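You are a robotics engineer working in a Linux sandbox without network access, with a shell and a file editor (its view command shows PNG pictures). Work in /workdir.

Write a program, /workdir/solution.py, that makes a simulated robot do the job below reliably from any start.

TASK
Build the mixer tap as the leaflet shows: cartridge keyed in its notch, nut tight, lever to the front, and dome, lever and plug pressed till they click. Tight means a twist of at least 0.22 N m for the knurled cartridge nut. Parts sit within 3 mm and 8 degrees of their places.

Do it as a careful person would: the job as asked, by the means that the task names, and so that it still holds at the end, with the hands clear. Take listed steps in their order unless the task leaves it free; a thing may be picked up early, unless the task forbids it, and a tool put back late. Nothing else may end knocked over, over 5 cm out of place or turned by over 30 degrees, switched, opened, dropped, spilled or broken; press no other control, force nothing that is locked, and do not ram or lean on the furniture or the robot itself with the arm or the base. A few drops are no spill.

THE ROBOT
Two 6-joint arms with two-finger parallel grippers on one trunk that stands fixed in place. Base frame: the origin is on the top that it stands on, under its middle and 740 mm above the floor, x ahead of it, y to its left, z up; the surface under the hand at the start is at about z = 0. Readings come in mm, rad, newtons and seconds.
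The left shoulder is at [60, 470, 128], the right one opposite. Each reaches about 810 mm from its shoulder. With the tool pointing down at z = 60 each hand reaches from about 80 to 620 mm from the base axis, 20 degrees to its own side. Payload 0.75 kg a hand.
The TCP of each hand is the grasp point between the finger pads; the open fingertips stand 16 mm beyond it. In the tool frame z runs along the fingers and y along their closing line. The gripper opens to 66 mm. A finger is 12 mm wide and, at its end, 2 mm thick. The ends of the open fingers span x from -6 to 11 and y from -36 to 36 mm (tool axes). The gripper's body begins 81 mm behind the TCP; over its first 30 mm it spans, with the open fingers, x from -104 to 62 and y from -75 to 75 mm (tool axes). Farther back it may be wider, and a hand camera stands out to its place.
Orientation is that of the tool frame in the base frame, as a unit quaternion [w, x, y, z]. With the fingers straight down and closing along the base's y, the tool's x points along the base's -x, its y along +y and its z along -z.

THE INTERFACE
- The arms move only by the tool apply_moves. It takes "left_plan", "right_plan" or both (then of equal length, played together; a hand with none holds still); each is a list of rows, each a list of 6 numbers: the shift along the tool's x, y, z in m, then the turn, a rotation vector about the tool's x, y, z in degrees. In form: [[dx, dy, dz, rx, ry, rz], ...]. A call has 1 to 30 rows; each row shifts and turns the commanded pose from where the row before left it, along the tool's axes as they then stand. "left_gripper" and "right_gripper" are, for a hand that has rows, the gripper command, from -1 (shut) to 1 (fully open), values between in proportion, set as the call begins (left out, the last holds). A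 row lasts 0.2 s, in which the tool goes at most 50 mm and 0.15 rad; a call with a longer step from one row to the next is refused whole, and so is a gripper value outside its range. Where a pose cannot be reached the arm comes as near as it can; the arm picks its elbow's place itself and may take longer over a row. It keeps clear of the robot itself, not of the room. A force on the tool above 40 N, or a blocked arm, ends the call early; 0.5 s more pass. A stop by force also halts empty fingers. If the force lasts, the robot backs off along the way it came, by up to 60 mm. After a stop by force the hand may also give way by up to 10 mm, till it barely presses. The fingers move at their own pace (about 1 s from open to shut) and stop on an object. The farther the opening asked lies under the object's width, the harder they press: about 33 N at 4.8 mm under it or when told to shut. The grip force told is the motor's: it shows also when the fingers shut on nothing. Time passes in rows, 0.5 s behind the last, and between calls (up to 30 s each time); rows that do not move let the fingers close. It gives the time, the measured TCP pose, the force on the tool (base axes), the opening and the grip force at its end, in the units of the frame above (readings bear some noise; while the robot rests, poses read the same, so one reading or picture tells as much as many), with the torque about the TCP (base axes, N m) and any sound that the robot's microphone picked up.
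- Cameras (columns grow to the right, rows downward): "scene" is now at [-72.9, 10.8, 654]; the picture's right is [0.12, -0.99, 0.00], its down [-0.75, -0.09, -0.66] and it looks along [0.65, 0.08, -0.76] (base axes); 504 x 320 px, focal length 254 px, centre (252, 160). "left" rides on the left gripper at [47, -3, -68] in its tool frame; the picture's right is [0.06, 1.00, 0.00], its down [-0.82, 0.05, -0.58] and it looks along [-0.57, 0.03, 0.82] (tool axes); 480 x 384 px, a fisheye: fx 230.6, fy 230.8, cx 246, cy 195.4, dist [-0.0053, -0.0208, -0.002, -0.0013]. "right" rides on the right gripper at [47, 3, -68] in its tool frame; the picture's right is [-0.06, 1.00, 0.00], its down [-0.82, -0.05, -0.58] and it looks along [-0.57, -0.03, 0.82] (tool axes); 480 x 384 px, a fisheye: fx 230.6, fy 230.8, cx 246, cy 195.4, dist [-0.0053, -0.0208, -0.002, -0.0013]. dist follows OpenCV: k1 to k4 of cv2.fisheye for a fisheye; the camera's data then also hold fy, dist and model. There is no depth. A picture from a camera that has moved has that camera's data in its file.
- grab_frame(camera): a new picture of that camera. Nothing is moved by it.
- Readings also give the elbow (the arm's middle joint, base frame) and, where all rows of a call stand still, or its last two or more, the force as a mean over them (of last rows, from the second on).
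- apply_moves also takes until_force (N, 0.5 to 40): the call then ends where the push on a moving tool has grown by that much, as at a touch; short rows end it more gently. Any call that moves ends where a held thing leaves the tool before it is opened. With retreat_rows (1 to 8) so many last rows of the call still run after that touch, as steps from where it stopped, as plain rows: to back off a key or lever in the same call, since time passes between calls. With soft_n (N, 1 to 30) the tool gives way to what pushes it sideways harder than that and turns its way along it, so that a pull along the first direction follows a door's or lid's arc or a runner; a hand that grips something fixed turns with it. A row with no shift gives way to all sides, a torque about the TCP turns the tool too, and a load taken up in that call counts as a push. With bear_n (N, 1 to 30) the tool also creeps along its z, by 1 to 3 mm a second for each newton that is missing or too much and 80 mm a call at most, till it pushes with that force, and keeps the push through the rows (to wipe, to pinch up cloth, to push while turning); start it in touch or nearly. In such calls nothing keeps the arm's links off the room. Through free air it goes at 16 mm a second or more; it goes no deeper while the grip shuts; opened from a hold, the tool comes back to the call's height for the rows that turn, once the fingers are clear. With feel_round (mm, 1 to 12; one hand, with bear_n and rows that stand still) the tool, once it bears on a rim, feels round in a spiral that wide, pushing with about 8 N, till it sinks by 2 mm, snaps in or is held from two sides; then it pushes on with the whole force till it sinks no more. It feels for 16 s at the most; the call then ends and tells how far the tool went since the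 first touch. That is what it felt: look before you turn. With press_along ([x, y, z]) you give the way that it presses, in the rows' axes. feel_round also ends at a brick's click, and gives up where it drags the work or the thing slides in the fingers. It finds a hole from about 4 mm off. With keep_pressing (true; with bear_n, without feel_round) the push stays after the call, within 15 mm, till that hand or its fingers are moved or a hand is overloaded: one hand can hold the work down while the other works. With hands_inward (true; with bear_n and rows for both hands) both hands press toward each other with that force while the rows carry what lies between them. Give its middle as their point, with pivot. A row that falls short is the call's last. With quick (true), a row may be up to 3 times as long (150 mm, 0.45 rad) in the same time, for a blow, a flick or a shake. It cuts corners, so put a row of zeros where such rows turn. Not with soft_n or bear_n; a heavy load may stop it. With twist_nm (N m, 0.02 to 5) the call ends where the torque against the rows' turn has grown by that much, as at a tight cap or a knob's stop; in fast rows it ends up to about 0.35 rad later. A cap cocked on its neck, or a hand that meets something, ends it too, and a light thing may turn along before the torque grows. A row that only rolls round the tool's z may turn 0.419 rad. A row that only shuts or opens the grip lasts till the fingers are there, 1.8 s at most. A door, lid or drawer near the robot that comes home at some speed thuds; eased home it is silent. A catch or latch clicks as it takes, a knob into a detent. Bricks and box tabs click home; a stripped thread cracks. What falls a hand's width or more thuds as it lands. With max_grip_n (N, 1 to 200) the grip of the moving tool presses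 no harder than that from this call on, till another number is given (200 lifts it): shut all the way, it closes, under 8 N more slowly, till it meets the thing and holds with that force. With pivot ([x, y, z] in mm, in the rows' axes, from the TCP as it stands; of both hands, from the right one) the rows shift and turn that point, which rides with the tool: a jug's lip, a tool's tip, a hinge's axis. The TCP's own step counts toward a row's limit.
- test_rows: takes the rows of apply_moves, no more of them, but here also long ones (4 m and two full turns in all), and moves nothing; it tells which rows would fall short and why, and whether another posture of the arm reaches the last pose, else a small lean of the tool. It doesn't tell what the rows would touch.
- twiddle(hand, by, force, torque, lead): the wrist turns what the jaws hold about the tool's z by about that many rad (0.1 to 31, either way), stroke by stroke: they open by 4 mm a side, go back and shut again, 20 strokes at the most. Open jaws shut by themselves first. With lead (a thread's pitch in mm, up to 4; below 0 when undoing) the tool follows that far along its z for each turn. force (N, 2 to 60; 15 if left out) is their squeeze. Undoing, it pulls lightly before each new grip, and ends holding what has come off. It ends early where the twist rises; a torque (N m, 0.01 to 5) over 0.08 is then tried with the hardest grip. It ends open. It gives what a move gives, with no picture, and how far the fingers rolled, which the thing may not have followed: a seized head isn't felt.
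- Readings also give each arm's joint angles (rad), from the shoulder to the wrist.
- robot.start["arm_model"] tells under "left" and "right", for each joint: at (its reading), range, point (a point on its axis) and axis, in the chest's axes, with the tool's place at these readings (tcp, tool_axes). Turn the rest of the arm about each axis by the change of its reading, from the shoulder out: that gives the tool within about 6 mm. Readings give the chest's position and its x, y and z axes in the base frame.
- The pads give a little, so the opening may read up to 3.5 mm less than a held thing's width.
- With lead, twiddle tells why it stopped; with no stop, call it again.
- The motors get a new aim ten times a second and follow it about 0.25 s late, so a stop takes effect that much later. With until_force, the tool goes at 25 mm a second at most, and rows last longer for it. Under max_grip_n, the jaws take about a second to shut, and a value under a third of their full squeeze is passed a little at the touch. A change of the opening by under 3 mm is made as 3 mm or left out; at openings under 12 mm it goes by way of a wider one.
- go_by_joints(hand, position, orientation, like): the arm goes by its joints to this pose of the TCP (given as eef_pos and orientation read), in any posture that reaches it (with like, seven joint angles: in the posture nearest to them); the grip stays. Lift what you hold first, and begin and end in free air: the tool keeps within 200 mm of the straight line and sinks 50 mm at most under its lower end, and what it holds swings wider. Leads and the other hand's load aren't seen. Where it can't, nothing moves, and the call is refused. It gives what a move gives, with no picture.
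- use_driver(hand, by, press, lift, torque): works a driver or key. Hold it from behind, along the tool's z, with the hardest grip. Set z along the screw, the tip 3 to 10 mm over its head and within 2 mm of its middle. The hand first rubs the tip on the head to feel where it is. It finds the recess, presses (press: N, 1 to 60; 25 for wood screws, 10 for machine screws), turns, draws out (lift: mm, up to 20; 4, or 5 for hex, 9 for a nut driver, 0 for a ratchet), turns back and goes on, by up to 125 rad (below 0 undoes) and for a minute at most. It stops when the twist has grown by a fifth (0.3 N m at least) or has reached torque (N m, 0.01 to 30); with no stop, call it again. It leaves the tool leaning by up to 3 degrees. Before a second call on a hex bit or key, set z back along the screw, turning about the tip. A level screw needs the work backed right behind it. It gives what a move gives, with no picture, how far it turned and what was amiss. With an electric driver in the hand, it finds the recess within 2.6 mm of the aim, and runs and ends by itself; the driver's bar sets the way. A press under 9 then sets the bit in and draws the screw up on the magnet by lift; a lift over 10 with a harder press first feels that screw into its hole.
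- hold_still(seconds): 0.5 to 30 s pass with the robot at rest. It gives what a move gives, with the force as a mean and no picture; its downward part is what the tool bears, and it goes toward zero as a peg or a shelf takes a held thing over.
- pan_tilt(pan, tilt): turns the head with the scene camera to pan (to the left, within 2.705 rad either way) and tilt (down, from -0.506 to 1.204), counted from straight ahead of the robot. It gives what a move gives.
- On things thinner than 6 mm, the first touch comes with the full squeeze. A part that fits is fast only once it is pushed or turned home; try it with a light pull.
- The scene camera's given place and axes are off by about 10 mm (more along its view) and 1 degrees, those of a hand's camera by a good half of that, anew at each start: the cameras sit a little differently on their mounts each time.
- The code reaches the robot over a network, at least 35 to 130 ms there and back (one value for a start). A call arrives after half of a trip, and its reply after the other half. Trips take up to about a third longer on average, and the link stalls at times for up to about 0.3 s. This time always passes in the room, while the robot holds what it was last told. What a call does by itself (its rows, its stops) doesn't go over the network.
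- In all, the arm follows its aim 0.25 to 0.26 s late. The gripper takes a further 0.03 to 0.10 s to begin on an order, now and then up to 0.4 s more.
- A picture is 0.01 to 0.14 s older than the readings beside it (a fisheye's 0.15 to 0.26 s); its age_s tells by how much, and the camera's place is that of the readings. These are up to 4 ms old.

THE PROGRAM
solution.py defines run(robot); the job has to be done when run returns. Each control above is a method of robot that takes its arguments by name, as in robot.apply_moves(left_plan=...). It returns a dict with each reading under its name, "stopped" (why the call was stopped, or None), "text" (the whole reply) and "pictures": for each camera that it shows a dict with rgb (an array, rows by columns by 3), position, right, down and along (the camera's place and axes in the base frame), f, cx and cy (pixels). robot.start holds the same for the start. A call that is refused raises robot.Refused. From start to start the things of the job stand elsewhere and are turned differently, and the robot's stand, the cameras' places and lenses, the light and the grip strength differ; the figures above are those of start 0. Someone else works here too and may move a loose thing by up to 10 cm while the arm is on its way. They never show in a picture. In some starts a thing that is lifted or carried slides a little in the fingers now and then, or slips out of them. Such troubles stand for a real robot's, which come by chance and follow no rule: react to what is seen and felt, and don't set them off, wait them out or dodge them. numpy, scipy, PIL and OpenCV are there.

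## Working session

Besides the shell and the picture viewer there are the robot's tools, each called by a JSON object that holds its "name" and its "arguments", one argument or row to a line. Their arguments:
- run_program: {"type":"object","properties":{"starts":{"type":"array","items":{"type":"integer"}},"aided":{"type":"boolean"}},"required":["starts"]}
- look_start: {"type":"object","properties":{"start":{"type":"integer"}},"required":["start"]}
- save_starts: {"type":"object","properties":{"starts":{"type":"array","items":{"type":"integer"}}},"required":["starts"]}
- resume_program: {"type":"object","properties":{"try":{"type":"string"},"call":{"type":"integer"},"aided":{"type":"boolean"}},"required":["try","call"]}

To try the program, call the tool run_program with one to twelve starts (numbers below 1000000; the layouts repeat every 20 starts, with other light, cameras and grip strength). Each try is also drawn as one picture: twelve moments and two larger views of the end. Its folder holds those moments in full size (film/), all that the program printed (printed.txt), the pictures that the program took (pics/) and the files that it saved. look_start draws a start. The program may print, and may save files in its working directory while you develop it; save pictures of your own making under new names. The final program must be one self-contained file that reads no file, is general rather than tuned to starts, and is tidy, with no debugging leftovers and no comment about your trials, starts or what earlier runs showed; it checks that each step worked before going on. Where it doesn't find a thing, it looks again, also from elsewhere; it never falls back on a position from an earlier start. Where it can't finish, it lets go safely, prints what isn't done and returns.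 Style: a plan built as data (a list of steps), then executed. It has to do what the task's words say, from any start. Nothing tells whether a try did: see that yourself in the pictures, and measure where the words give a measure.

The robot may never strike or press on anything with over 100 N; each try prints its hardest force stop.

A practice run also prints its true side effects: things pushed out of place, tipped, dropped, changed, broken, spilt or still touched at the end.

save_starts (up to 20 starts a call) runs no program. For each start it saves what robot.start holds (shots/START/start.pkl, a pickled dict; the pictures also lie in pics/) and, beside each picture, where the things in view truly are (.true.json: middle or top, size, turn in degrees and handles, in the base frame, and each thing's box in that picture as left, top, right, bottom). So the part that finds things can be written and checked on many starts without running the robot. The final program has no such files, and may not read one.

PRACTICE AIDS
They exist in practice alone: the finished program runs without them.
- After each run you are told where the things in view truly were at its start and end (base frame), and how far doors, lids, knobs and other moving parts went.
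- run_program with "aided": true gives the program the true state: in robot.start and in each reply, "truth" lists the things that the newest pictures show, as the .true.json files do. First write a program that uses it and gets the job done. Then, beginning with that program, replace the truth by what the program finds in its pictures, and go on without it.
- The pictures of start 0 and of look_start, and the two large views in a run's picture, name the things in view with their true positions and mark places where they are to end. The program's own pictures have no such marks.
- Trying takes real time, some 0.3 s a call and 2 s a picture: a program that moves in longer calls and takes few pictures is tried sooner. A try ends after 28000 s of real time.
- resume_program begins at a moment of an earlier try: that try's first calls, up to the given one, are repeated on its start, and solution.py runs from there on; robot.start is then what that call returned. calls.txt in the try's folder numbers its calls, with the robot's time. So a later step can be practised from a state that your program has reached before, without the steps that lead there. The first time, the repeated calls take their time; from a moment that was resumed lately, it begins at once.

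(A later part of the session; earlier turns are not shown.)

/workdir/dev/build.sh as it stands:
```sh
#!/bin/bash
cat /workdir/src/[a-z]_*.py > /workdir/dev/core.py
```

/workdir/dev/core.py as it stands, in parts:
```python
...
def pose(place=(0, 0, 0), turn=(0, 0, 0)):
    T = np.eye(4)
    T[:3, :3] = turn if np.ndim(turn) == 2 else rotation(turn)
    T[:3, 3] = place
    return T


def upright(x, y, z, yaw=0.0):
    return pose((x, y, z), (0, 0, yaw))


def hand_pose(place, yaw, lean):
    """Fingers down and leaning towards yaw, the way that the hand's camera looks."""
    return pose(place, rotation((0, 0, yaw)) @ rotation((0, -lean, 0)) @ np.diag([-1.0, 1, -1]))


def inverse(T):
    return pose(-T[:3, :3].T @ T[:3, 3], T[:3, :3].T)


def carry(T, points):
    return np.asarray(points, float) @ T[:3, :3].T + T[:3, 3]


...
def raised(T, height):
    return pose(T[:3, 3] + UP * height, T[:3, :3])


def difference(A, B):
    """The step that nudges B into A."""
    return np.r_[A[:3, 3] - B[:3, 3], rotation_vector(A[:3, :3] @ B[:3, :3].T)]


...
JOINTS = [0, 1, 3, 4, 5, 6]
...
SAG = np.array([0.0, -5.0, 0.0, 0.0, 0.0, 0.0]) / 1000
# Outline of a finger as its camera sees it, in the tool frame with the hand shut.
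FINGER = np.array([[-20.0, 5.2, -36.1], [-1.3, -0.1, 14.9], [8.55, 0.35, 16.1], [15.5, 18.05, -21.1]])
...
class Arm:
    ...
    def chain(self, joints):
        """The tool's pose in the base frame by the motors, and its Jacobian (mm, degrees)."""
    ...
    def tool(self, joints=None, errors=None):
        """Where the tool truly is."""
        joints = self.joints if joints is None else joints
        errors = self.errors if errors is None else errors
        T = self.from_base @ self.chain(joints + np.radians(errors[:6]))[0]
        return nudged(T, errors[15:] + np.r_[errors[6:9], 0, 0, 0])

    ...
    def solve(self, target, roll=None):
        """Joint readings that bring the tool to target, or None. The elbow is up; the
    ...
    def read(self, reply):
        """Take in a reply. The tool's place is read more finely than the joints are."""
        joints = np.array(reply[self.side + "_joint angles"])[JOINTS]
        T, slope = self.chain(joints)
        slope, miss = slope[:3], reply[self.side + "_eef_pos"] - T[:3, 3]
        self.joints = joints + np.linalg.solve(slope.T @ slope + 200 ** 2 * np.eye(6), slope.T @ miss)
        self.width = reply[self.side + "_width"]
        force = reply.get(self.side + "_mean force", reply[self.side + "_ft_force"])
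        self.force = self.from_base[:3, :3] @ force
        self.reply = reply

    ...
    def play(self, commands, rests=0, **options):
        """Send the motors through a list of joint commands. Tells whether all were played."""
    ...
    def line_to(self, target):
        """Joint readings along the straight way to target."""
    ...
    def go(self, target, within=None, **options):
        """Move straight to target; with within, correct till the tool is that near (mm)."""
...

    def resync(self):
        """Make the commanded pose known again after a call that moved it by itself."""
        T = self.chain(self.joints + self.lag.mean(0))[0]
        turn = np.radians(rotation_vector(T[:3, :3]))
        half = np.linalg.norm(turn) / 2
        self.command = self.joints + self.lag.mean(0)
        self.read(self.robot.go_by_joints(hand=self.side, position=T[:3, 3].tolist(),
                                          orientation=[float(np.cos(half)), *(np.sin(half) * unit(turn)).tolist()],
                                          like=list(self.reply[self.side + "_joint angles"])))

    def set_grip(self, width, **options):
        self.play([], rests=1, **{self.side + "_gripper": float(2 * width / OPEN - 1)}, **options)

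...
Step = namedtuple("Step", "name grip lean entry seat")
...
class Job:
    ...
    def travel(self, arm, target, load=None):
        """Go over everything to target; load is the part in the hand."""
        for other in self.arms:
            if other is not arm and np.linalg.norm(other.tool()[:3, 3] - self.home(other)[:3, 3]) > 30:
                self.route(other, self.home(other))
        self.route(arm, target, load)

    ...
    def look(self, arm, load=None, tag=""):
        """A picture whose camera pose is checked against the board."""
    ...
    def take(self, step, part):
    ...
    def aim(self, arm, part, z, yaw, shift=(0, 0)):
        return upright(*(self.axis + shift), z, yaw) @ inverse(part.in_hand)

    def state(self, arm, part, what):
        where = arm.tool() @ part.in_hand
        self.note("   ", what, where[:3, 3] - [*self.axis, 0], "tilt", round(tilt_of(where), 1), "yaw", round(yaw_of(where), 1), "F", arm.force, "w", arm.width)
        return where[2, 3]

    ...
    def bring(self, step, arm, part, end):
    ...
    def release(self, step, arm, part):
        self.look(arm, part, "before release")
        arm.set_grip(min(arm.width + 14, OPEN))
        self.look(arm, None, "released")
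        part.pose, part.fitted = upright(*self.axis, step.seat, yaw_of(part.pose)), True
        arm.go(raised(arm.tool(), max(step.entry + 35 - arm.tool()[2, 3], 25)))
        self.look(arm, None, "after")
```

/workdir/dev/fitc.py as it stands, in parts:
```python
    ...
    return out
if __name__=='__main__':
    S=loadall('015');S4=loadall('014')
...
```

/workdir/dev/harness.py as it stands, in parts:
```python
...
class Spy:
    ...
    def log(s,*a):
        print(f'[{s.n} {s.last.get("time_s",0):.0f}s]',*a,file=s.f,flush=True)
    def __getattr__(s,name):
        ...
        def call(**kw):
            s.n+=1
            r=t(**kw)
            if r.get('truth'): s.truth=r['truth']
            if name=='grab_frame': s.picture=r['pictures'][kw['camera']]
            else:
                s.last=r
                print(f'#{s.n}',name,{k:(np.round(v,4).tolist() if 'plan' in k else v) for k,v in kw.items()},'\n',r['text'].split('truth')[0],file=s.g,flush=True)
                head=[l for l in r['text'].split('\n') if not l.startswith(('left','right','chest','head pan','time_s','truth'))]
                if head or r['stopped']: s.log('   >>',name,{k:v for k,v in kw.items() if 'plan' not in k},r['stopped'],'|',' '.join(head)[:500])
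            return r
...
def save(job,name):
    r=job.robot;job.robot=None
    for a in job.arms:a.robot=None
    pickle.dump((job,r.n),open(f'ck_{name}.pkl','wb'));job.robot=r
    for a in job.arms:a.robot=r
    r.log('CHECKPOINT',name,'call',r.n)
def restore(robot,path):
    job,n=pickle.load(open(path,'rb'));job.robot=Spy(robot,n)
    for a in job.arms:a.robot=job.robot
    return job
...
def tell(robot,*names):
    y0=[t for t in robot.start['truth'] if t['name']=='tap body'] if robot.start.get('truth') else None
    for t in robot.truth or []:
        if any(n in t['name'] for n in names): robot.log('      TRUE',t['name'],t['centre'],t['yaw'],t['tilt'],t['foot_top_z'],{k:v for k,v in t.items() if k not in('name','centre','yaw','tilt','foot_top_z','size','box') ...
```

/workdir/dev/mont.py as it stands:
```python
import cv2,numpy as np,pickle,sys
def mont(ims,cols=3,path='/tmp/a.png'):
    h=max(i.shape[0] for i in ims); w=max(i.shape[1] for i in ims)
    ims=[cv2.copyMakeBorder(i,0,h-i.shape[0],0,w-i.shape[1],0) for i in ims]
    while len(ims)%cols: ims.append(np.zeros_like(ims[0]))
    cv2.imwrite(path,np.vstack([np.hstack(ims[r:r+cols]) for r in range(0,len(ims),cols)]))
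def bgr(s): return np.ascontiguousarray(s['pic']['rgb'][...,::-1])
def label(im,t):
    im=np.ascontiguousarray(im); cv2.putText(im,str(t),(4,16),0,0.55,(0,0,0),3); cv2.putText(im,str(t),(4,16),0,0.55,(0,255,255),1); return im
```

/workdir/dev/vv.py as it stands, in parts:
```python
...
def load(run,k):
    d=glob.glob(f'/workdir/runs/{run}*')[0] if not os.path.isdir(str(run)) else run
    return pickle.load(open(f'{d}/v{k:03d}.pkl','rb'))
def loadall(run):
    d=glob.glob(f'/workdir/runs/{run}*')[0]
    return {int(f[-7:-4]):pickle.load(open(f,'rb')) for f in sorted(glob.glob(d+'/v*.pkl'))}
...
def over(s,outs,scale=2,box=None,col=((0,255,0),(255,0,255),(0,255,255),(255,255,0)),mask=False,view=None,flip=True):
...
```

```bash
cd /workdir; cut -c1-160 runs/017_start0/log.txt | grep -v ' look '
```

```text
[164 184s] plan cartridge right cost 13 room 12 end 180 hand yaw 85 lean 20
[165 186s] route left [-40. 330. 260.] room 84 top 260
[166 191s] route right [ -29.34 -124.58  111.09] room 119 top 261
[169 198s]    spot [ -30.24 -125.42   12.54] [-0.88 -0.57  0.04  0.07 -0.12  0.29] 85 0.78
[171 200s]    spot [ -30.38 -125.46   12.4 ] [-0.14 -0.04 -0.14  0.13  0.03 -0.06] 77 0.71
[175 204s]    spot [ -29.95 -125.54   12.95] [ 0.43 -0.08  0.55  0.1  -0.2  -0.02] 61 0.64
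[175 204s]    at [ 0.58  0.66  0.28 -0.   -0.29  0.24]
[176 205s]    shut 33.0 32.8 [ 0.46  0.37  1.54  0.04 -0.33  0.47]
[177 205s]    hold 33.0 [-0.97  0.34  0.28  0.61 -0.38  0.73] 61 0.66 in hand [12.55 -0.32 37.98] tilt 0.9
[179 207s]    hold 33.0 [ 0.02  0.28 -0.07 -0.55  0.01 -0.59] 64 0.7 in hand [12.57 -0.04 37.91] tilt 0.5
[179 207s]       TRUE blue tap cartridge [243.0, -117.0, 74.0] -55.0 1 [39.0, 108.0] {}
[179 207s]       TRUE knurled cartridge nut [245.0, -210.0, 22.0] -90.0 0 [12.0, 31.0] {}
[179 207s] CHECKPOINT took4 call 179
[179 207s] route right [ -0.4   -0.77 185.94] room 22 top 186
[181 212s]    hold 33.0 [ 0.37 -0.02 -0.03  0.12  0.49  0.2 ] 65 0.7 in hand [12.95 -0.06 37.89] tilt 0.9
[184 214s]    hold 33.0 [-0.02  0.1  -0.41 -0.12 -0.35 -0.2 ] 62 0.67 in hand [12.93  0.05 37.47] tilt 0.1
[184 214s]     over [ -1.77   0.6  126.94] tilt 0.1 yaw -179.9 F [2.61 7.26 1.4 ] w 33.0
[184 214s]       TRUE blue tap cartridge [272.0, 11.0, 161.0] -90.0 0 [126.0, 195.0] {}
[184 214s]       TRUE knurled cartridge nut [245.0, -210.0, 22.0] -90.0 0 [12.0, 31.0] {}
[184 214s]       TRUE tap body [275.0, 10.0, 68.0] -90.0 0 [12.0, 124.0] {}
[184 214s] CHECKPOINT over4 call 184
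[185 215s]     down 119 [ -0.84   0.64 118.64] tilt 0.2 yaw -179.8 F [0.8  0.29 3.6 ] w 33.0
[186 216s]     down 112 [ -1.04   0.46 111.68] tilt 0.2 yaw 179.9 F [0.63 1.99 1.3 ] w 33.0
[187 217s]     down 104 [ -0.83   0.17 103.96] tilt 0.2 yaw -180.0 F [-1.79  0.93  9.5 ] w 33.0
[192 220s]       TRUE blue tap cartridge [273.0, 10.0, 138.0] -90.0 1 [103.0, 173.0] {}
[192 220s]       TRUE knurled cartridge nut [245.0, -210.0, 22.0] -90.0 0 [12.0, 31.0] {}
[192 220s]       TRUE tap body [275.0, 10.0, 68.0] -90.0 0 [12.0, 124.0] {}
[192 220s] CHECKPOINT done4 call 192
[192 220s] plan nut right cost 6 room 37 end -84 hand yaw 60 lean 20
[193 221s] route right [ -30.08 -220.14   90.09] room 19 top 185
[196 226s]    spot [ -30.33 -220.89   13.41] [-0.33 -0.89  0.91  0.25 -0.06 -0.02] 73 0.78
[198 228s]    spot [ -30.56 -221.19   13.85] [-0.23 -0.3   0.44  0.13  0.05 -0.01] 71 0.76
[202 231s]    spot [ -30.38 -221.28   13.24] [ 0.18 -0.08 -0.6  -0.13  0.13  0.02] 67 0.72
[202 231s]    at [ 0.49 -0.48  0.   -0.02  0.08 -0.13]
[203 233s]    shut 47.9 32.9 [ 0.37 -0.17 -0.   -0.15 -0.12 -0.  ]
[204 233s]    hold 47.9 [-0.25  0.88  0.27  0.17 -1.09 -0.13] 55 0.69 in hand [ 7.66  0.4  22.5 ] tilt 1.3
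[206 235s]    hold 47.9 [ 0.04 -0.12  0.05  0.22 -0.16 -0.15] 48 0.6 in hand [ 7.7   0.28 22.55] tilt 0.6
[206 235s]       TRUE knurled cartridge nut [245.0, -209.0, 53.0] -90.0 1 [43.0, 63.0] {}
[206 235s] CHECKPOINT took5 call 206
[206 235s] route right [  0.51  -0.21 187.82] room 27 top 207
[209 242s]    hold 47.9 [-0.09 -0.11  0.04  0.82  1.03 -0.55] 54 0.68 in hand [ 7.62  0.18 22.59] tilt 1.9
[212 244s]    hold 47.9 [-0.07 -0.01  0.1   0.13 -0.61 -0.08] 52 0.65 in hand [ 7.54  0.16 22.69] tilt 0.3
[212 244s]     over [ -0.15  -0.87 149.19] tilt 0.3 yaw -84.2 F [1.86 3.87 0.  ] w 47.9
[212 244s]       TRUE knurled cartridge nut [276.0, 10.0, 157.0] -85.0 2 [147.0, 168.0] {}
[212 244s]       TRUE tap body [275.0, 10.0, 68.0] -90.0 0 [12.0, 124.0] {}
[212 244s] CHECKPOINT over5 call 212
[213 245s]     down 136 [ -0.06  -0.4  135.2 ] tilt 0.2 yaw -84.3 F [0.83 1.79 3.1 ] w 47.9
[214 246s]     down 128 [ -0.07   0.04 128.83] tilt 0.1 yaw -84.2 F [0.21 0.6  4.5 ] w 47.9
[215 247s]     down 122 [  0.44   0.52 125.73] tilt 0.2 yaw -84.1 F [-0.2 -0.1 13. ] w 47.9
```

```bash
cd /workdir/dev; grep ' look ' ../runs/017_start0/log.txt | cut -c1-70; python3 - <<'E'
from vv import *
S=loadall('017');S1=loadall('011');V=pickle.load(open('V0.pkl','rb'))
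ims=[over(S[k],[],scale=3,box=((0,0,120),85)) for k in (7,8,9,10,16,17)]
mont(ims,3)
E
```

```text
[169 198s] look 1 spot cartridge (94, 0.8) [ 0.33  0.6   0.13 -0.05  0
[171 200s] look 2 spot cartridge (92, 0.8) [0.38 0.1  0.23 0.03 0.02 0
[175 204s] look 3 spot cartridge (99, 0.82) [ 0.24 -0.04 -0.04 -0.03  
[177 205s] look 4 hold cartridge (55, 0.81) [-0.1   0.05 -0.04 -0.03 -
[179 207s] look 5 hold cartridge (48, 0.86) [ 0.05  0.   -0.09 -0.01  
[181 212s] look 6 hold cartridge (56, 0.91) [-0.24  0.06 -0.19 -0.    
[184 214s] look 7 hold cartridge (54, 0.9) [ 0.09  0.15 -0.11  0.02 -0
[188 217s] look 8 before release (50, 0.88) [ 0.09  0.12 -0.03  0.02 -
[190 218s] look 9 released (57, 0.9) [-0.02  0.01 -0.04  0.01  0.    0
[192 220s] look 10 after (61, 0.67) [-0.02  0.1  -0.17 -0.02  0.02 -0.
[196 226s] look 11 spot nut (82, 0.71) [ 0.37 -0.04 -0.15 -0.03  0.02 
[198 228s] look 12 spot nut (73, 0.71) [ 0.19  0.11 -0.17 -0.02  0.01 
[202 231s] look 13 spot nut (58, 0.67) [ 0.04  0.12 -0.05  0.01  0.01 
[204 233s] look 14 hold nut (51, 0.65) [ 0.06 -0.02 -0.   -0.   -0.   
[206 235s] look 15 hold nut (72, 0.7) [-0.04  0.02 -0.   -0.02  0.   -
[209 242s] look 16 hold nut (84, 0.91) [-0.01 -0.08  0.1   0.09 -0.02 
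[212 244s] look 17 hold nut (85, 0.88) [ 0.09 -0.02  0.    0.02 -0.   
```

View /tmp/a.png

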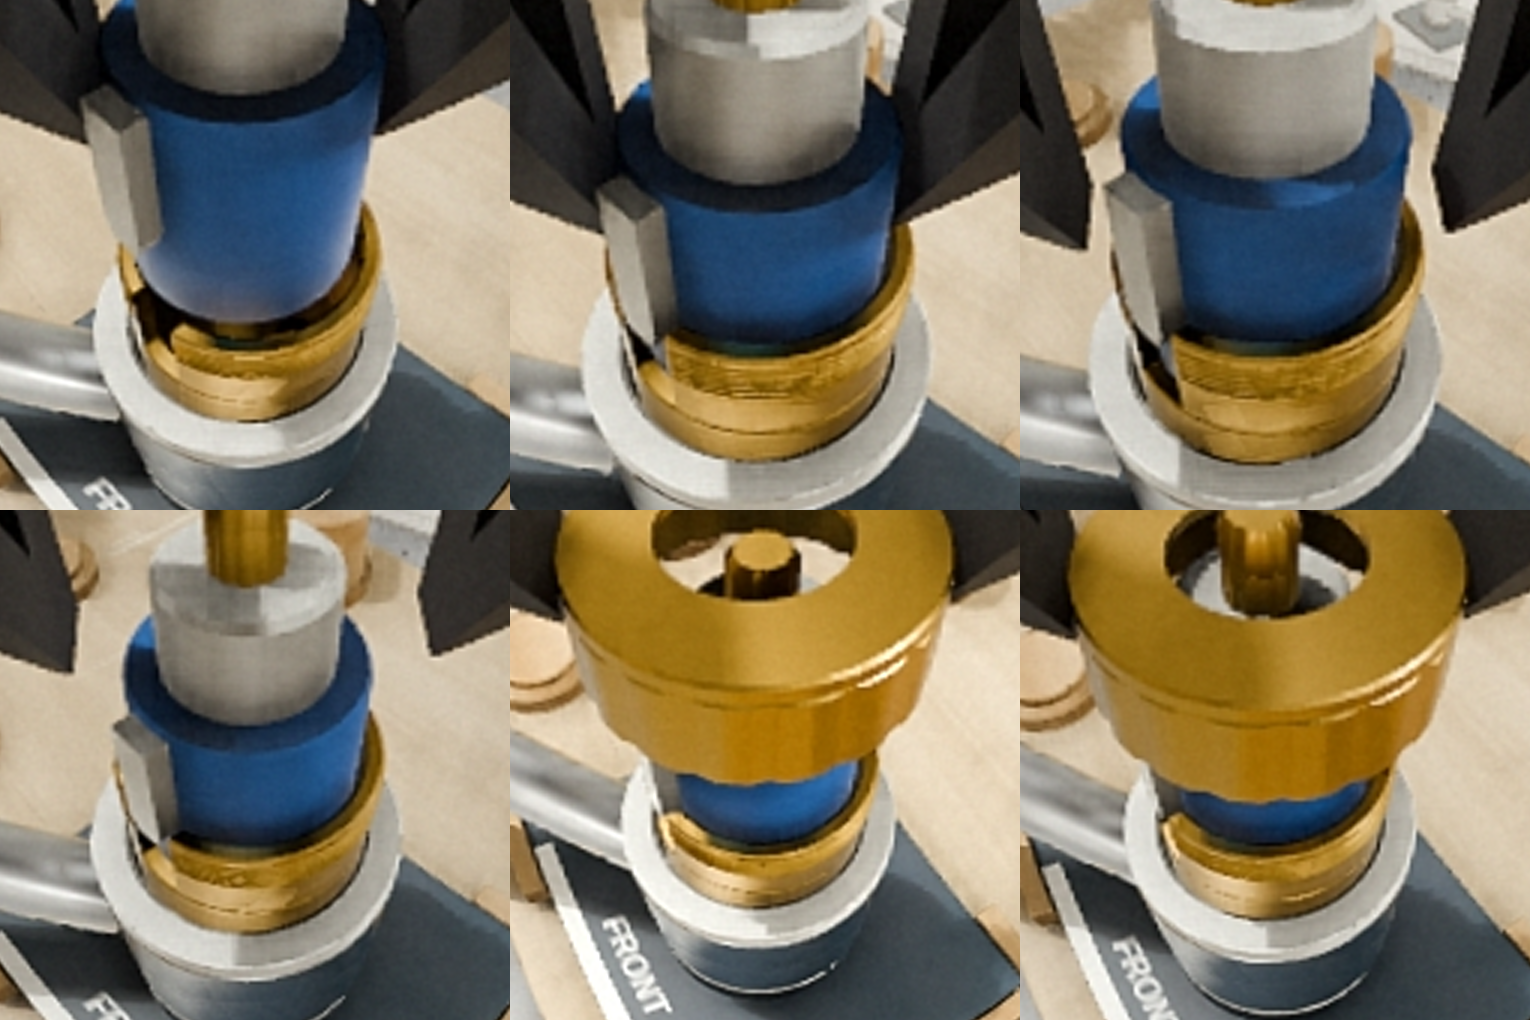

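```bash
cd /workdir; cat > solution.py <<'E'
import sys; sys.path.insert(0,'/workdir/dev')
from core import *
from harness import *
def run(robot):
    job=restore(robot,'/workdir/runs/017_start0/ck_done4.pkl');robot=job.robot
    arm=job.arms[1];part=[p for p in job.parts if p.name=='cartridge'][0]
    part.pose=upright(0,0,103.5,180)
    h=part.in_hand;hold=pose((0,0,19))@inverse(h)
    arm.go(raised(part.pose@hold,5));arm.go(part.pose@hold);arm.set_grip(0)
    part.in_hand=inverse(arm.tool())@part.pose
    job.state(arm,part,'regrip')
    for z in (98,92,86,80,74,68,62,56):
        ok=arm.go(job.aim(arm,part,z,180),free=False);job.state(arm,part,f'push {z}')
        if not ok or arm.force[2]>28: break
    job.look(arm,None,'pushed');tell(robot,'cartr')
    arm.go(raised(arm.tool(),0),free=False);job.state(arm,part,f'relax')
    job.release(Step('cartridge',(17,23,40),15,124,84),arm,part);tell(robot,'cartr','body');save(job,'done4')
    st=Step('nut',(24,5,19),10,139,124);i=5
    part=[p for p in job.parts if p.name==st.name and not p.fitted][0]
    arm,end=job.take(st,part);tell(robot,st.name[:5]);save(job,f'took{i}')
    job.bring(st,arm,part,end);tell(robot,st.name[:5],'body');save(job,f'over{i}')
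    for z in (134,126,120,115,110,105,100):
        ok=arm.go(job.aim(arm,part,z,end),free=False);job.state(arm,part,f'down {z}')
        if not ok or arm.force[2]>8: break
    job.look(arm,part,'down');tell(robot,'nut');save(job,f'down{i}')
E
```

```text
(no output)
```

{"name": "resume_program", "arguments": {
  "try": "017_start0",
  "call": 192,
  "aided": true
}}

```text
start 0: the program ran to its end; ended at 265 s after 45 calls; force stops 1, the hardest at 44 N; side effects: mx nut is still touched; picture: runs/018_start0/film.png
truly, at the start (base frame, mm): black base ring middle [245.0, 145.0, 26.0], turned -90.0 degrees; white slide ring middle [245.0, 240.0, 23.0], turned -90.0 degrees; white slide ring middle [330.0, 200.0, 23.0], turned -90.0 degrees; swivel spout middle [420.0, 187.0, 60.0], turned 90.0 degrees; blue tap cartridge middle [244.0, -116.0, 47.0], turned -55.0 degrees; knurled cartridge nut middle [245.0, -210.0, 22.0], turned -90.0 degrees; chrome dome middle [330.0, -125.0, 35.0], turned -90.0 degrees; tap lever middle [420.0, -93.0, 37.0], turned 0.0 degrees; red lever plug middle [341.0, -234.0, 19.0], turned -95.0 degrees; tap body middle [275.0, 10.0, 68.0], turned -90.0 degrees; tap parts board middle [330.0, 10.0, 28.0], turned -90.0 degrees; mixer tap leaflet middle [619.0, -17.0, 133.0], turned -78.0 degrees; folded blue t-shirt middle [391.0, -447.0, 29.0], turned -89.0 degrees; blue work t-shirt middle [378.0, 479.0, 54.0], its own corners (two of the hem, then the upper outer ends) [[467.0, 449.0, 2.0], [418.0, 468.0, 1.0], [481.0, 540.0, 16.0], [451.0, 522.0, 5.0]], the middle of its top edge [349.0, 484.0, 98.0], 10% lying open; folded blue t-shirt middle [397.0, -443.0, 9.0], turned -91.0 degrees
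truly, at the end (base frame, mm): black base ring middle [276.0, 11.0, 30.0], turned -95.0 degrees; white slide ring middle [276.0, 11.0, 39.0], turned -104.0 degrees; white slide ring middle [275.0, 12.0, 95.0], turned -115.0 degrees; swivel spout middle [225.0, 61.0, 83.0], turned 136.0 degrees; blue tap cartridge middle [274.0, 11.0, 127.0], turned -91.0 degrees; knurled cartridge nut middle [276.0, 11.0, 130.0], turned -85.0 degrees; chrome dome middle [330.0, -125.0, 35.0], turned -90.0 degrees; tap lever middle [420.0, -93.0, 36.0], turned 0.0 degrees; red lever plug middle [341.0, -234.0, 19.0], turned -95.0 degrees; tap body middle [276.0, 11.0, 68.0], turned -90.0 degrees; tap parts board middle [330.0, 10.0, 28.0], turned -90.0 degrees; blue work t-shirt middle [378.0, 479.0, 54.0], its own corners (two of the hem, then the upper outer ends) [[467.0, 449.0, 2.0], [418.0, 468.0, 1.0], [481.0, 540.0, 16.0], [451.0, 522.0, 5.0]], the middle of its top edge [349.0, 484.0, 98.0], 10% lying open; mixer tap leaflet middle [619.0, -17.0, 133.0], turned -78.0 degrees
```

```bash
cd /workdir; cut -c1-160 runs/018_start0/log.txt | grep -v ' look '
```

```text
[195 223s]     regrip [ -0.    0.  103.5] tilt 0.0 yaw 180.0 F [1.52 5.8  0.44] w 22.4
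[196 224s]     push 98 [  0.71   0.81 102.05] tilt 0.5 yaw -179.9 F [-0.07  1.9  13.  ] w 22.4
[197 225s]     push 92 [ 0.75  0.75 98.88] tilt 0.7 yaw -179.9 F [ 0.3 -0.2 12.8] w 22.4
[198 226s]     push 86 [ 1.02  1.44 98.23] tilt 1.2 yaw -179.9 F [-1.33 -2.18 17.7 ] w 22.4
[199 227s]     push 80 [ 1.3   1.71 98.21] tilt 1.6 yaw -179.9 F [-2.79 -5.96 19.5 ] w 22.4
[200 228s]     push 74 [ 1.6   2.42 97.34] tilt 2.3 yaw -179.9 F [-4.34 -8.83 21.5 ] w 22.4
[201 229s]     push 68 [ 1.84  3.06 94.15] tilt 2.7 yaw -180.0 F [-5.56 -9.81 26.7 ] w 22.4
[202 230s]     push 62 [ 2.    3.44 93.5 ] tilt 2.9 yaw -179.9 F [ -6.4 -12.7  26.4] w 22.4
[203 231s]    >> apply_moves {} stopped in row 3 (right hand): the force on the tool passed its limit at 44 N (the readings are from after the stop); the comman
[203 231s]     push 56 [ 2.    3.99 92.65] tilt 3.4 yaw -179.8 F [-0.41 -0.69  0.3 ] w 22.4
[204 231s]       TRUE blue tap cartridge [274.0, 12.0, 127.0] -91.0 2 [92.0, 162.0] {}
[204 231s]       TRUE knurled cartridge nut [245.0, -210.0, 22.0] -90.0 0 [12.0, 31.0] {}
[205 232s]    >> apply_moves {} None | stops so far: 1, the hardest at 44 N
[205 232s]     relax [ 2.05  3.9  92.69] tilt 3.4 yaw -179.9 F [-0.4   0.31  0.5 ] w 22.4
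[207 234s]    >> apply_moves {'right_gripper': 0.10303030303030303} None | stops so far: 1, the hardest at 44 N
[209 235s]    >> apply_moves {} None | stops so far: 1, the hardest at 44 N
[210 235s]       TRUE blue tap cartridge [274.0, 12.0, 127.0] -91.0 2 [92.0, 162.0] {}
[210 235s]       TRUE knurled cartridge nut [245.0, -210.0, 22.0] -90.0 0 [12.0, 31.0] {}
[210 235s]       TRUE tap body [275.0, 11.0, 68.0] -90.0 0 [12.0, 124.0] {}
[210 235s] CHECKPOINT done4 call 210
[210 235s] plan nut right cost 6 room 37 end -84 hand yaw 60 lean 20
[211 236s]    >> apply_moves {'right_gripper': 1.0} None | stops so far: 1, the hardest at 44 N
[211 236s] route right [ -30.08 -220.14   90.09] room 16 top 175
[212 239s]    >> apply_moves {} None | stops so far: 1, the hardest at 44 N
[213 242s]    >> apply_moves {} None | stops so far: 1, the hardest at 44 N
[214 242s]    spot [ -30.33 -220.92   13.4 ] [-0.33 -0.92  0.9   0.13 -0.1   0.13] 75 0.8
[215 243s]    >> apply_moves {} None | stops so far: 1, the hardest at 44 N
[216 243s]    spot [ -30.62 -221.38   13.47] [-0.28 -0.46  0.07  0.14  0.09  0.02] 70 0.75
[217 244s]    >> apply_moves {} None | stops so far: 1, the hardest at 44 N
[218 245s]    >> apply_moves {} None | stops so far: 1, the hardest at 44 N
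[219 246s]    >> apply_moves {} None | stops so far: 1, the hardest at 44 N
[220 248s]    >> apply_moves {} None | stops so far: 1, the hardest at 44 N
[221 248s]    >> apply_moves {} None | stops so far: 1, the hardest at 44 N
[222 248s]    spot [ -30.36 -221.04   13.18] [ 0.26  0.35 -0.28  0.    0.04 -0.  ] 68 0.72
[222 248s]    at [ 0.33  0.08 -0.56 -0.22 -0.33  0.73]
[223 250s]    >> apply_moves {'right_gripper': -1.0} None | stops so far: 1, the hardest at 44 N
[223 250s]    shut 47.9 33.1 [ 0.36 -0.38 -1.27 -0.31 -0.18  0.31]
[224 250s]    hold 47.9 [-0.39  1.07 -0.11  0.03 -1.   -0.05] 54 0.67 in hand [ 8.16  0.43 23.23] tilt 1.2
[225 252s]    >> apply_moves {} None | stops so far: 1, the hardest at 44 N
[226 252s]    hold 47.9 [-0.11 -0.19  0.26  0.36 -0.41 -0.23] 48 0.6 in hand [ 8.05  0.24 23.49] tilt 0.8
[226 252s]       TRUE knurled cartridge nut [245.0, -208.0, 54.0] -91.0 1 [45.0, 64.0] {}
[226 252s] CHECKPOINT took5 call 226
[226 252s] route right [  0.55  -0.18 185.82] room 27 top 205
[227 257s]    >> apply_moves {} None | stops so far: 1, the hardest at 44 N
[228 258s]    >> apply_moves {} None | stops so far: 1, the hardest at 44 N
[229 258s]    hold 47.9 [ 0.09 -0.09 -0.11  0.65  1.5  -0.44] 53 0.66 in hand [ 8.14  0.16 23.38] tilt 1.9
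[230 260s]    >> apply_moves {} None | stops so far: 1, the hardest at 44 N
[231 261s]    >> apply_moves {} None | stops so far: 1, the hardest at 44 N
[232 261s]    hold 47.9 [ 0.06  0.04 -0.07 -0.15  0.03  0.1 ] 55 0.69 in hand [ 8.2   0.2  23.31] tilt 0.3
[232 261s]     over [  0.27  -0.79 141.82] tilt 0.3 yaw -84.4 F [3.82 7.74 0.3 ] w 47.9
[232 261s]       TRUE knurled cartridge nut [277.0, 10.0, 150.0] -85.0 1 [140.0, 159.0] {}
[232 261s]       TRUE tap body [275.0, 11.0, 68.0] -90.0 0 [12.0, 124.0] {}
[232 261s] CHECKPOINT over5 call 232
[233 262s]    >> apply_moves {} None | stops so far: 1, the hardest at 44 N
[233 262s]     down 134 [  0.81  -0.11 136.1 ] tilt 0.1 yaw -84.4 F [1.52 0.98 2.2 ] w 47.9
[234 263s]    >> apply_moves {} None | stops so far: 1, the hardest at 44 N
[234 263s]     down 126 [  0.44   0.89 128.46] tilt 0.2 yaw -84.4 F [-0.5   0.11  1.7 ] w 47.9
[235 264s]    >> apply_moves {} None | stops so far: 1, the hardest at 44 N
[235 264s]     down 120 [ -0.74  -0.2  122.14] tilt 0.0 yaw -84.1 F [-0.33 -1.9   7.2 ] w 47.9
[236 265s]    >> apply_moves {} None | stops so far: 1, the hardest at 44 N
[236 265s]     down 115 [ -0.69  -0.08 122.03] tilt 0.1 yaw -84.1 F [-3.07 -4.55 14.5 ] w 47.9
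[237 265s]       TRUE knurled cartridge nut [276.0, 11.0, 130.0] -85.0 0 [120.0, 139.0] {}
[237 265s] CHECKPOINT down5 call 237
```

```bash
cd /workdir; python3 - <<'E'
p='dev/harness.py';s=open(p).read()
s=s.replace("'head pan','time_s','truth'))]","'head pan','time_s','truth','stops so far'))]")
open(p,'w').write(s)
E
cd dev; cat > kq.py <<'E'
from vv import *
import re,ast
def series(run,ck,side):
    job,n=pickle.load(open(ck,'rb'));arm=job.arms[side=='right'];q=arm.command.copy();T=arm.chain(q)[0];out=[]
    for blk in re.split(r'^#',open(f'/workdir/runs/{run}/replies.txt').read(),flags=re.M)[1:]:
        head=blk.split('\n')[0]
        if 'apply_moves' not in head: continue
        kw=ast.literal_eval(head[head.index('{'):].strip())
        if side+'_plan' not in kw: continue
        if 'stopped' in blk: break
        for r in kw[side+'_plan']:
            T=T@pose(np.array(r[:3])*1000,r[3:])
            for _ in range(3):
                A,J=arm.chain(q);q=q+np.linalg.solve(J,difference(T,A))
        g=lambda k:np.array(ast.literal_eval(re.search(side+'_'+k+r': (\[.*?\])',blk)[1]))
        j=g('joint angles')[JOINTS];A,J=arm.chain(j)
        tau=J[:3].T@g('ft_force')/1000+np.radians(J[3:]).T@g('torque')
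        out.append((q-j,tau,g('ft_force')))
    return out
if __name__=='__main__':
    o=series('018_start0','/workdir/runs/017_start0/ck_done4.pkl','right')
    for d,t,f in o: print((d*1000).round(1),t,f)
    o+=series('016_start0','/workdir/runs/015_start0/ck_over4.pkl','right')[:12]
    D=np.array([x[0] for x in o]);Tq=np.array([x[1] for x in o])
    for i in range(6):
        p=np.polyfit(D[:,i],-Tq[:,i],1);print(i,p,np.std(np.polyval(p,D[:,i])+Tq[:,i]).round(3))
E
python3 kq.py
```

```text
[ -5.6 -23.9 -11.8   5.6   1.2  -2.3] [0.02 2.04 1.6  0.06 0.32 0.01] [-0.4 -0.8 -4.2]
[ -4.2 -18.1  -4.9   4.3   3.9  -0.3] [ 0.66 -0.64 -2.53  0.18 -1.58 -0.  ] [2.3 8.3 2.1]
[ -4.2 -17.1  -4.9  -1.7   3.9   0.7] [ 0.98 -0.29 -1.58  0.26 -1.18 -0.03] [0.5 5.6 0.7]
[-2.2 16.5  1.   2.3 -0.8  3.4] [ 0.47 -6.47 -4.85  0.02 -0.92 -0.02] [-0.1  1.9 13. ]
[-1.8 21.7  2.2  7.4 -3.2  3. ] [-0.18 -6.4  -4.36 -0.22 -0.56 -0.02] [ 0.3 -0.2 12.8]
[-5.8 28.4  6.9 12.1 -7.4  0.4] [ 0.21 -9.   -5.55 -0.12 -0.42 -0.05] [-1.3 -2.2 17.7]
[ -6.6  38.4  11.9  13.  -13.3   0.7] [ 0.06 -9.98 -5.2  -0.21  0.26 -0.05] [-2.7 -6.  19.5]
[-6.2 49.9 10.1 11.7 -9.9  0.4] [  0.22 -11.08  -5.17  -0.25   0.7   -0.13] [-4.2 -8.9 21.5]
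[-3.8 55.6  7.3 10.4 -5.6  1.3] [  0.55 -13.76  -6.68  -0.16   0.57  -0.09] [-5.4 -9.9 26.7]
[ -3.   60.3  16.4   9.  -16.4   4.1] [  0.32 -13.67  -5.85  -0.34   1.14  -0.14] [ -6.2 -12.8  26.4]
0 [-4.95 -0.35] 0.301
1 [167.05   3.34] 1.217
2 [221.03   1.99] 1.741
3 [20.25 -0.12] 0.141
4 [45.72  0.7 ] 0.869
5 [2.75 0.02] 0.047
```

```bash
cd /workdir; cat > solution.py <<'E'
import sys; sys.path.insert(0,'/workdir/dev')
from core import *
from harness import *
def run(robot):
    job=restore(robot,'/workdir/runs/017_start0/ck_done4.pkl');robot=job.robot
    arm=job.arms[1];out=[]
    job.travel(arm,hand_pose((-30,-120,60),70,20));arm.set_grip(0)
    for yaw,lean in ((70,20),(70,0),(20,20)):
        T=hand_pose((-30,-120,12),yaw,lean)@pose((-3,0,-17))
        arm.go(raised(T,15));arm.go(raised(T,3));arm.go(raised(T,-2),free=False)
        q0=arm.joints.copy();c0=arm.command.copy();T0=arm.tool()
        J=arm.chain(q0)[1];tip=T0[:3,:3]@[3,0,16];Jl=(J[:3]+np.cross(np.radians(J[3:]).T,tip).T)/1000
        K=np.array([43,165,200,60,60,10.])
        for F in ([0,0,-5],[0,0,-10],[0,0,-20],[0,0,-28],[4,0,-25],[-4,0,-25],[0,4,-25],[0,-4,-25],[0,0,-20],[0,0,-10],[0,0,0]):
            ok=arm.play([c0+Jl.T@F/K],rests=3)
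            robot.log(yaw,lean,F,'d',(arm.command-arm.joints)*1000,'JF',Jl.T@-arm.force,'F',arm.force,'M',arm.reply['right_torque'],'moved',difference(arm.tool(),T0))
            if not ok: break
            out.append((arm.command-arm.joints,Jl.T@-arm.force))
        arm.go(raised(T,20),free=False)
    pickle.dump(out,open('out.pkl','wb'))
E
```

```text
(no output)
```

{"name": "resume_program", "arguments": {
  "try": "017_start0",
  "call": 192,
  "aided": true
}}

```text
start 0: the program ran to its end; ended at 257 s after 23 calls; force stops 3, the hardest at 50 N; side effects: none; picture: runs/019_start0/film.png
truly, at the start (base frame, mm): black base ring middle [245.0, 145.0, 26.0], turned -90.0 degrees; white slide ring middle [245.0, 240.0, 23.0], turned -90.0 degrees; white slide ring middle [330.0, 200.0, 23.0], turned -90.0 degrees; swivel spout middle [420.0, 187.0, 60.0], turned 90.0 degrees; blue tap cartridge middle [244.0, -116.0, 47.0], turned -55.0 degrees; knurled cartridge nut middle [245.0, -210.0, 22.0], turned -90.0 degrees; chrome dome middle [330.0, -125.0, 35.0], turned -90.0 degrees; tap lever middle [420.0, -93.0, 37.0], turned 0.0 degrees; red lever plug middle [341.0, -234.0, 19.0], turned -95.0 degrees; tap body middle [275.0, 10.0, 68.0], turned -90.0 degrees; tap parts board middle [330.0, 10.0, 28.0], turned -90.0 degrees; mixer tap leaflet middle [619.0, -17.0, 133.0], turned -78.0 degrees; folded blue t-shirt middle [391.0, -447.0, 29.0], turned -89.0 degrees; blue work t-shirt middle [378.0, 479.0, 54.0], its own corners (two of the hem, then the upper outer ends) [[467.0, 449.0, 2.0], [418.0, 468.0, 1.0], [481.0, 540.0, 16.0], [451.0, 522.0, 5.0]], the middle of its top edge [349.0, 484.0, 98.0], 10% lying open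; folded blue t-shirt middle [397.0, -443.0, 9.0], turned -91.0 degrees
truly, at the end (base frame, mm): black base ring middle [276.0, 11.0, 30.0], turned -95.0 degrees; white slide ring middle [276.0, 11.0, 39.0], turned -104.0 degrees; white slide ring middle [275.0, 11.0, 95.0], turned -115.0 degrees; swivel spout middle [224.0, 61.0, 83.0], turned 136.0 degrees; blue tap cartridge middle [275.0, 12.0, 137.0], turned -89.0 degrees; knurled cartridge nut middle [245.0, -210.0, 22.0], turned -90.0 degrees; chrome dome middle [330.0, -125.0, 35.0], turned -90.0 degrees; tap lever middle [421.0, -93.0, 36.0], turned 1.0 degrees; red lever plug middle [341.0, -234.0, 19.0], turned -95.0 degrees; tap body middle [275.0, 11.0, 68.0], turned -90.0 degrees; tap parts board middle [330.0, 10.0, 28.0], turned -90.0 degrees; blue work t-shirt middle [378.0, 479.0, 54.0], its own corners (two of the hem, then the upper outer ends) [[467.0, 449.0, 2.0], [418.0, 468.0, 1.0], [481.0, 540.0, 16.0], [451.0, 522.0, 5.0]], the middle of its top edge [349.0, 484.0, 98.0], 10% lying open; folded blue t-shirt middle [397.0, -443.0, 9.0], turned -91.0 degrees; folded blue t-shirt middle [391.0, -447.0, 29.0], turned -89.0 degrees; mixer tap leaflet middle [619.0, -17.0, 133.0], turned -78.0 degrees
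```

```bash
cd /workdir; cut -c1-230 runs/019_start0/log.txt | sed 's/  */ /g'; python3 -c "
import pickle,numpy as np
o=pickle.load(open('runs/019_start0/out.pkl','rb'));D=np.array([x[0] for x in o]);T=np.array([x[1] for x in o])
for i in range(6):
    p=np.polyfit(D[:,i],T[:,i],1);print(i,p,np.std(np.polyval(p,D[:,i])-T[:,i]).round(3))"; grep -B1 -A22 '^#205' runs/019_start0/replies.txt | cut -c1-200 | head -30
```

```text
[192 220s] route right [ -30. -120. 60.] room 29 top 203
[199 232s] 70 20 [0, 0, -5] d [-1.33 32.63 9.05 7.86 7.08 -8.24] JF [ 0.25 7.39 5.58 -0.11 1.41 0. ] F [ 0.68 -0.02 18.11] M [-0.26, 0.18, 0.03] moved [-0.07 0.18 -0.12 0.04 -0.22 -0. ]
[200 234s] 70 20 [0, 0, -10] d [ 0. 44.71 16.49 1.92 13.19 -0.23] JF [ 0.13 9.58 7.45 -0.2 1.94 0. ] F [ 0.77 0.8 23.3 ] M [-0.24, 0.18, -0.02] moved [-0.05 0.14 -0.2 0.07 -0.17 0.15]
[201 235s] 70 20 [0, 0, -20] d [-0.71 69.25 30.86 0.66 27.19 -1.22] JF [ 0.48 14.49 13.64 -0.3 4.31 0.01] F [ 5.18 7.58 33.17] M [-0.22, 0.09, 0.09] moved [-0.23 0.29 -0.32 0.12 -0.19 0.15]
[202 236s] >> apply_moves {} stopped in row 3 (right hand): the force on the tool passed its limit at 50 N (the readings are from after the stop); the commanded pose is now the measured one | stopped in row 3 (right hand): the 
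[202 236s] 70 20 [0, 0, -28] d [0. 0. 0. 0. 0. 0.] JF [ 0.4 16.5 15.37 -0.37 4.8 0.01] F [ 5.35 8.33 37.93] M [-0.07, 0.03, 0.02] moved [-1.34 0.19 0.06 0.26 0.13 0.3 ]
[207 243s] >> apply_moves {} stopped in row 3 (right hand): the force on the tool passed its limit at 45 N (the readings are from after the stop); the commanded pose is now the measured one | stopped in row 3 (right hand): the 
[207 243s] 70 0 [0, 0, -5] d [0. 0. 0. 0. 0. 0.] JF [ 1.61 10.86 0.1 0.66 -4.54 -0.01] F [ -6.92 -22.17 31.72] M [0.88, -0.39, 0.11] moved [ 0.75 -1.02 -0.28 -0.01 -0.01 0.24]
[212 253s] 20 20 [0, 0, -5] d [ -5.11 33.42 16.5 11.58 -1.09 -12.81] JF [-0.8 8.45 4.84 0.44 0.18 0. ] F [-3.38 -2.33 22. ] M [0.01, 0.04, 0.09] moved [-0.1 0.1 -0.26 0.07 -0.24 0.28]
[213 254s] 20 20 [0, 0, -10] d [ -6.19 45.24 23.24 18.49 1.71 -16.79] JF [-0.75 10.69 7.32 0.78 0.9 -0. ] F [-1.95 0.27 26.74] M [-0.22, 0.16, -0.11] moved [-0.08 0.18 -0.31 0.06 -0.35 0.26]
[214 256s] >> apply_moves {} stopped in row 4 (right hand): the force on the tool passed its limit at 41 N (the readings are from after the stop); the commanded pose is now the measured one | stopped in row 4 (right hand): the 
[214 256s] 20 20 [0, 0, -20] d [0. 0. 0. 0. 0. 0.] JF [-0.57 15.25 12.17 1.48 2.22 -0.01] F [ 0.89 4.92 36.56] M [-0.02, 0.07, 0.05] moved [-0.01 0.08 0.07 0.1 -0.37 0.25]
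0 [200.75327259   0.3961444 ] 0.186
1 [182.03534511   1.9194396 ] 0.435
2 [361.88766004   0.80762422] 1.6
3 [61.56863066 -0.37474511] 0.114
4 [138.4720917    0.41673555] 0.187
5 [0.3636472  0.00570407] 0.002
stops so far: 1, the hardest at 50 N
#205 apply_moves {'right_plan': [[0.0032, -0.0006, 0.0045, -0.0458, 0.4724, 0.175], [0.0017, 0.0018, 0.0123, -0.2452, 0.0809, -0.2936], [0.0, 0.0, 0.0, 0.0, 0.0, 0.0]]} 
 time_s: 241.0
left_eef_pos: [229.5, 342.5, 264.7]
left_orientation: [0.012, 0.008, 1.0, -0.014]
left_ft_force: [0.1, -0.2, 0.2]
left_torque: [-0.05, 0.03, 0.02]
left_width: 66.0
left_grip_force: 0.1
left_joint angles: [0.637, -0.501, 0.0, 1.923, 0.009, 1.684, 0.62]
left_elbow: [-13.9, 524.1, 420.1]
right_eef_pos: [246.9, -100.5, 45.7]
right_orientation: [0.015, -0.545, 0.838, 0.025]
right_ft_force: [-4.5, -16.3, 17.9]
right_torque: [3.67, -0.82, 0.07]
right_width: 0.0
right_grip_force: 0.0
right_joint angles: [1.089, 0.298, 0.0, 1.803, 0.035, 0.99, -0.084]
right_elbow: [127.1, -341.0, 396.9]
right joints allow a turn about the tool's z of: [3.142, -2.967]
chest position: [0.1, 0.1, 128.0]
chest axes: [[1.0, 0.0, 0.0002], [0.0, 1.0, 0.0001], [-0.0002, -0.0001, 1.0]]
head pan, tilt: [0.122, 0.857]
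stops so far: 1, the hardest at 50 N
```

```bash
cd /workdir; python3 - <<'E'
p='src/c_arm.py';s=open(p).read()
s=s.replace('''# Outline of a finger as''','''STIFFNESS = np.array([150.0, 190, 370, 55, 140, 20])  # N m per rad
# Outline of a finger as''')
s=s.replace('''    def resync(self):''','''    def push(self, target, force, point):
        """Head for target while pushing straight down through point with force (N)."""
        joints = self.line_to(target)[-1]
        T, slope = self.chain(joints)
        lever = self.from_base[:3, :3].T @ point - carry(inverse(self.from_base), target[:3, 3]) \\
            - self.from_base[:3, :3].T @ self.from_base[:3, 3]
        sinking = -(slope[2] + np.cross(np.radians(slope[3:]).T, lever)[:, 2]) / 1000
        drive = np.clip((joints - self.joints) / 0.0012, -1, 1)
        lead = self.lag.mean(0) + drive * (self.lag[1] - self.lag[0]) / 2
        goal = joints + lead + force * sinking / STIFFNESS
        return self.play(np.linspace(self.command, goal, 3)[1:], rests=2)

    def resync(self):''')
s=s.replace('''        lever = self.from_base[:3, :3].T @ point - carry(inverse(self.from_base), target[:3, 3]) \\
            - self.from_base[:3, :3].T @ self.from_base[:3, 3]
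''','''        lever = self.from_base[:3, :3].T @ (point - target[:3, 3])
''')
open(p,'w').write(s)
E
bash dev/build.sh; cat > solution.py <<'E'
import sys; sys.path.insert(0,'/workdir/dev')
from core import *
from harness import *
def run(robot):
    job=restore(robot,'/workdir/runs/017_start0/ck_done4.pkl');robot=job.robot
    arm=job.arms[1];part=[p for p in job.parts if p.name=='cartridge'][0]
    part.pose=upright(0,0,103.5,180)
    h=part.in_hand;hold=pose((0,0,19))@inverse(h)
    arm.go(raised(part.pose@hold,5));arm.go(part.pose@hold);arm.set_grip(0)
    part.in_hand=inverse(arm.tool())@part.pose
    z=job.state(arm,part,'regrip')
    for F in (0,3,6,9,9,12,12,15,15,20,20,25,25):
        ok=arm.push(job.aim(arm,part,z-2,180),F,np.array([0,0,z]));z=job.state(arm,part,f'push {F}')
        if not ok: break
    job.look(arm,None,'pushed');tell(robot,'cartr')
    arm.go(raised(arm.tool(),0),free=False);job.state(arm,part,f'relax')
    job.release(Step('cartridge',(17,23,40),15,124,84),arm,part);tell(robot,'cartr','body');save(job,'done4')
E
```

```text
(no output)
```

{"name": "resume_program", "arguments": {
  "try": "017_start0",
  "call": 192,
  "aided": true
}}

```text
start 0: the program ran to its end; ended at 245 s after 23 calls; force stops 0; side effects: none; picture: runs/020_start0/film.png
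truly, at the start (base frame, mm): black base ring middle [245.0, 145.0, 26.0], turned -90.0 degrees; white slide ring middle [245.0, 240.0, 23.0], turned -90.0 degrees; white slide ring middle [330.0, 200.0, 23.0], turned -90.0 degrees; swivel spout middle [420.0, 187.0, 60.0], turned 90.0 degrees; blue tap cartridge middle [244.0, -116.0, 47.0], turned -55.0 degrees; knurled cartridge nut middle [245.0, -210.0, 22.0], turned -90.0 degrees; chrome dome middle [330.0, -125.0, 35.0], turned -90.0 degrees; tap lever middle [420.0, -93.0, 37.0], turned 0.0 degrees; red lever plug middle [341.0, -234.0, 19.0], turned -95.0 degrees; tap body middle [275.0, 10.0, 68.0], turned -90.0 degrees; tap parts board middle [330.0, 10.0, 28.0], turned -90.0 degrees; mixer tap leaflet middle [619.0, -17.0, 133.0], turned -78.0 degrees; folded blue t-shirt middle [391.0, -447.0, 29.0], turned -89.0 degrees; blue work t-shirt middle [378.0, 479.0, 54.0], its own corners (two of the hem, then the upper outer ends) [[467.0, 449.0, 2.0], [418.0, 468.0, 1.0], [481.0, 540.0, 16.0], [451.0, 522.0, 5.0]], the middle of its top edge [349.0, 484.0, 98.0], 10% lying open; folded blue t-shirt middle [397.0, -443.0, 9.0], turned -91.0 degrees
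truly, at the end (base frame, mm): black base ring middle [275.0, 10.0, 30.0], turned -95.0 degrees; white slide ring middle [276.0, 10.0, 39.0], turned -104.0 degrees; white slide ring middle [275.0, 10.0, 95.0], turned -115.0 degrees; swivel spout middle [224.0, 60.0, 83.0], turned 136.0 degrees; blue tap cartridge middle [273.0, 10.0, 127.0], turned -91.0 degrees; knurled cartridge nut middle [245.0, -210.0, 22.0], turned -90.0 degrees; chrome dome middle [330.0, -125.0, 35.0], turned -90.0 degrees; tap lever middle [420.0, -94.0, 36.0], turned 0.0 degrees; red lever plug middle [341.0, -234.0, 19.0], turned -95.0 degrees; tap body middle [275.0, 10.0, 68.0], turned -90.0 degrees; tap parts board middle [330.0, 10.0, 28.0], turned -90.0 degrees; blue work t-shirt middle [378.0, 479.0, 54.0], its own corners (two of the hem, then the upper outer ends) [[467.0, 449.0, 2.0], [418.0, 468.0, 1.0], [481.0, 540.0, 16.0], [451.0, 522.0, 5.0]], the middle of its top edge [349.0, 484.0, 98.0], 10% lying open; mixer tap leaflet middle [619.0, -17.0, 133.0], turned -78.0 degrees
```

```bash
cd /workdir; cut -c1-160 runs/020_start0/log.txt | grep -v ' look '
```

```text
[195 223s]     regrip [  0.    0.  103.5] tilt 0.0 yaw 180.0 F [2.23 7.02 0.13] w 22.4
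[196 224s]     push 0 [  0.18   0.2  103.36] tilt 0.2 yaw -180.0 F [1.27 2.93 7.08] w 22.4
[197 226s]     push 3 [  0.12   0.17 103.23] tilt 0.2 yaw -180.0 F [ 0.22  0.6  10.79] w 22.4
[198 227s]     push 6 [  0.36   0.2  103.04] tilt 0.2 yaw -179.9 F [-2.34 -5.06  8.49] w 22.4
[199 228s]     push 9 [ 0.01 -0.16 98.21] tilt 0.2 yaw 179.8 F [-0.27 -0.2  11.01] w 22.4
[200 230s]     push 9 [ 0.21 -0.06 98.26] tilt 0.2 yaw 180.0 F [ 2.45  6.15 11.26] w 22.4
[201 231s]     push 12 [ 0.25 -0.11 98.07] tilt 0.1 yaw 180.0 F [-2.94 -5.88 14.48] w 22.4
[202 232s]     push 12 [ 0.38 -0.1  98.  ] tilt 0.2 yaw -180.0 F [-0.83 -2.73 17.01] w 22.4
[203 234s]     push 15 [ 0.36  0.47 96.29] tilt 0.3 yaw -180.0 F [ 0.57  0.95 18.86] w 22.4
[204 235s]     push 15 [ 0.45  0.37 95.32] tilt 0.2 yaw 180.0 F [ 0.49 -0.1  17.7 ] w 22.4
[205 236s]     push 20 [ 0.21  0.04 92.4 ] tilt 0.2 yaw -179.8 F [-1.55 -0.75 25.69] w 22.4
[206 238s]     push 20 [ 0.14  0.13 92.42] tilt 0.1 yaw -179.8 F [ 1.5   4.81 22.33] w 22.4
[207 239s]     push 25 [ 0.1   0.07 92.14] tilt 0.2 yaw -179.8 F [ 0.15  4.73 31.48] w 22.4
[208 240s]     push 25 [-0.03  0.09 92.04] tilt 0.2 yaw -179.9 F [-3.07 -4.82 32.09] w 22.4
[209 240s]       TRUE blue tap cartridge [273.0, 10.0, 127.0] -91.0 1 [92.0, 162.0] {}
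[209 240s]       TRUE knurled cartridge nut [245.0, -210.0, 22.0] -90.0 0 [12.0, 31.0] {}
[210 242s]     relax [-0.13  0.07 92.48] tilt 0.2 yaw -179.8 F [-0.41 -0.79 -1.4 ] w 22.4
[215 244s]       TRUE blue tap cartridge [273.0, 10.0, 127.0] -91.0 1 [92.0, 162.0] {}
[215 244s]       TRUE knurled cartridge nut [245.0, -210.0, 22.0] -90.0 0 [12.0, 31.0] {}
[215 244s]       TRUE tap body [275.0, 10.0, 68.0] -90.0 0 [12.0, 124.0] {}
[215 244s] CHECKPOINT done4 call 215
```

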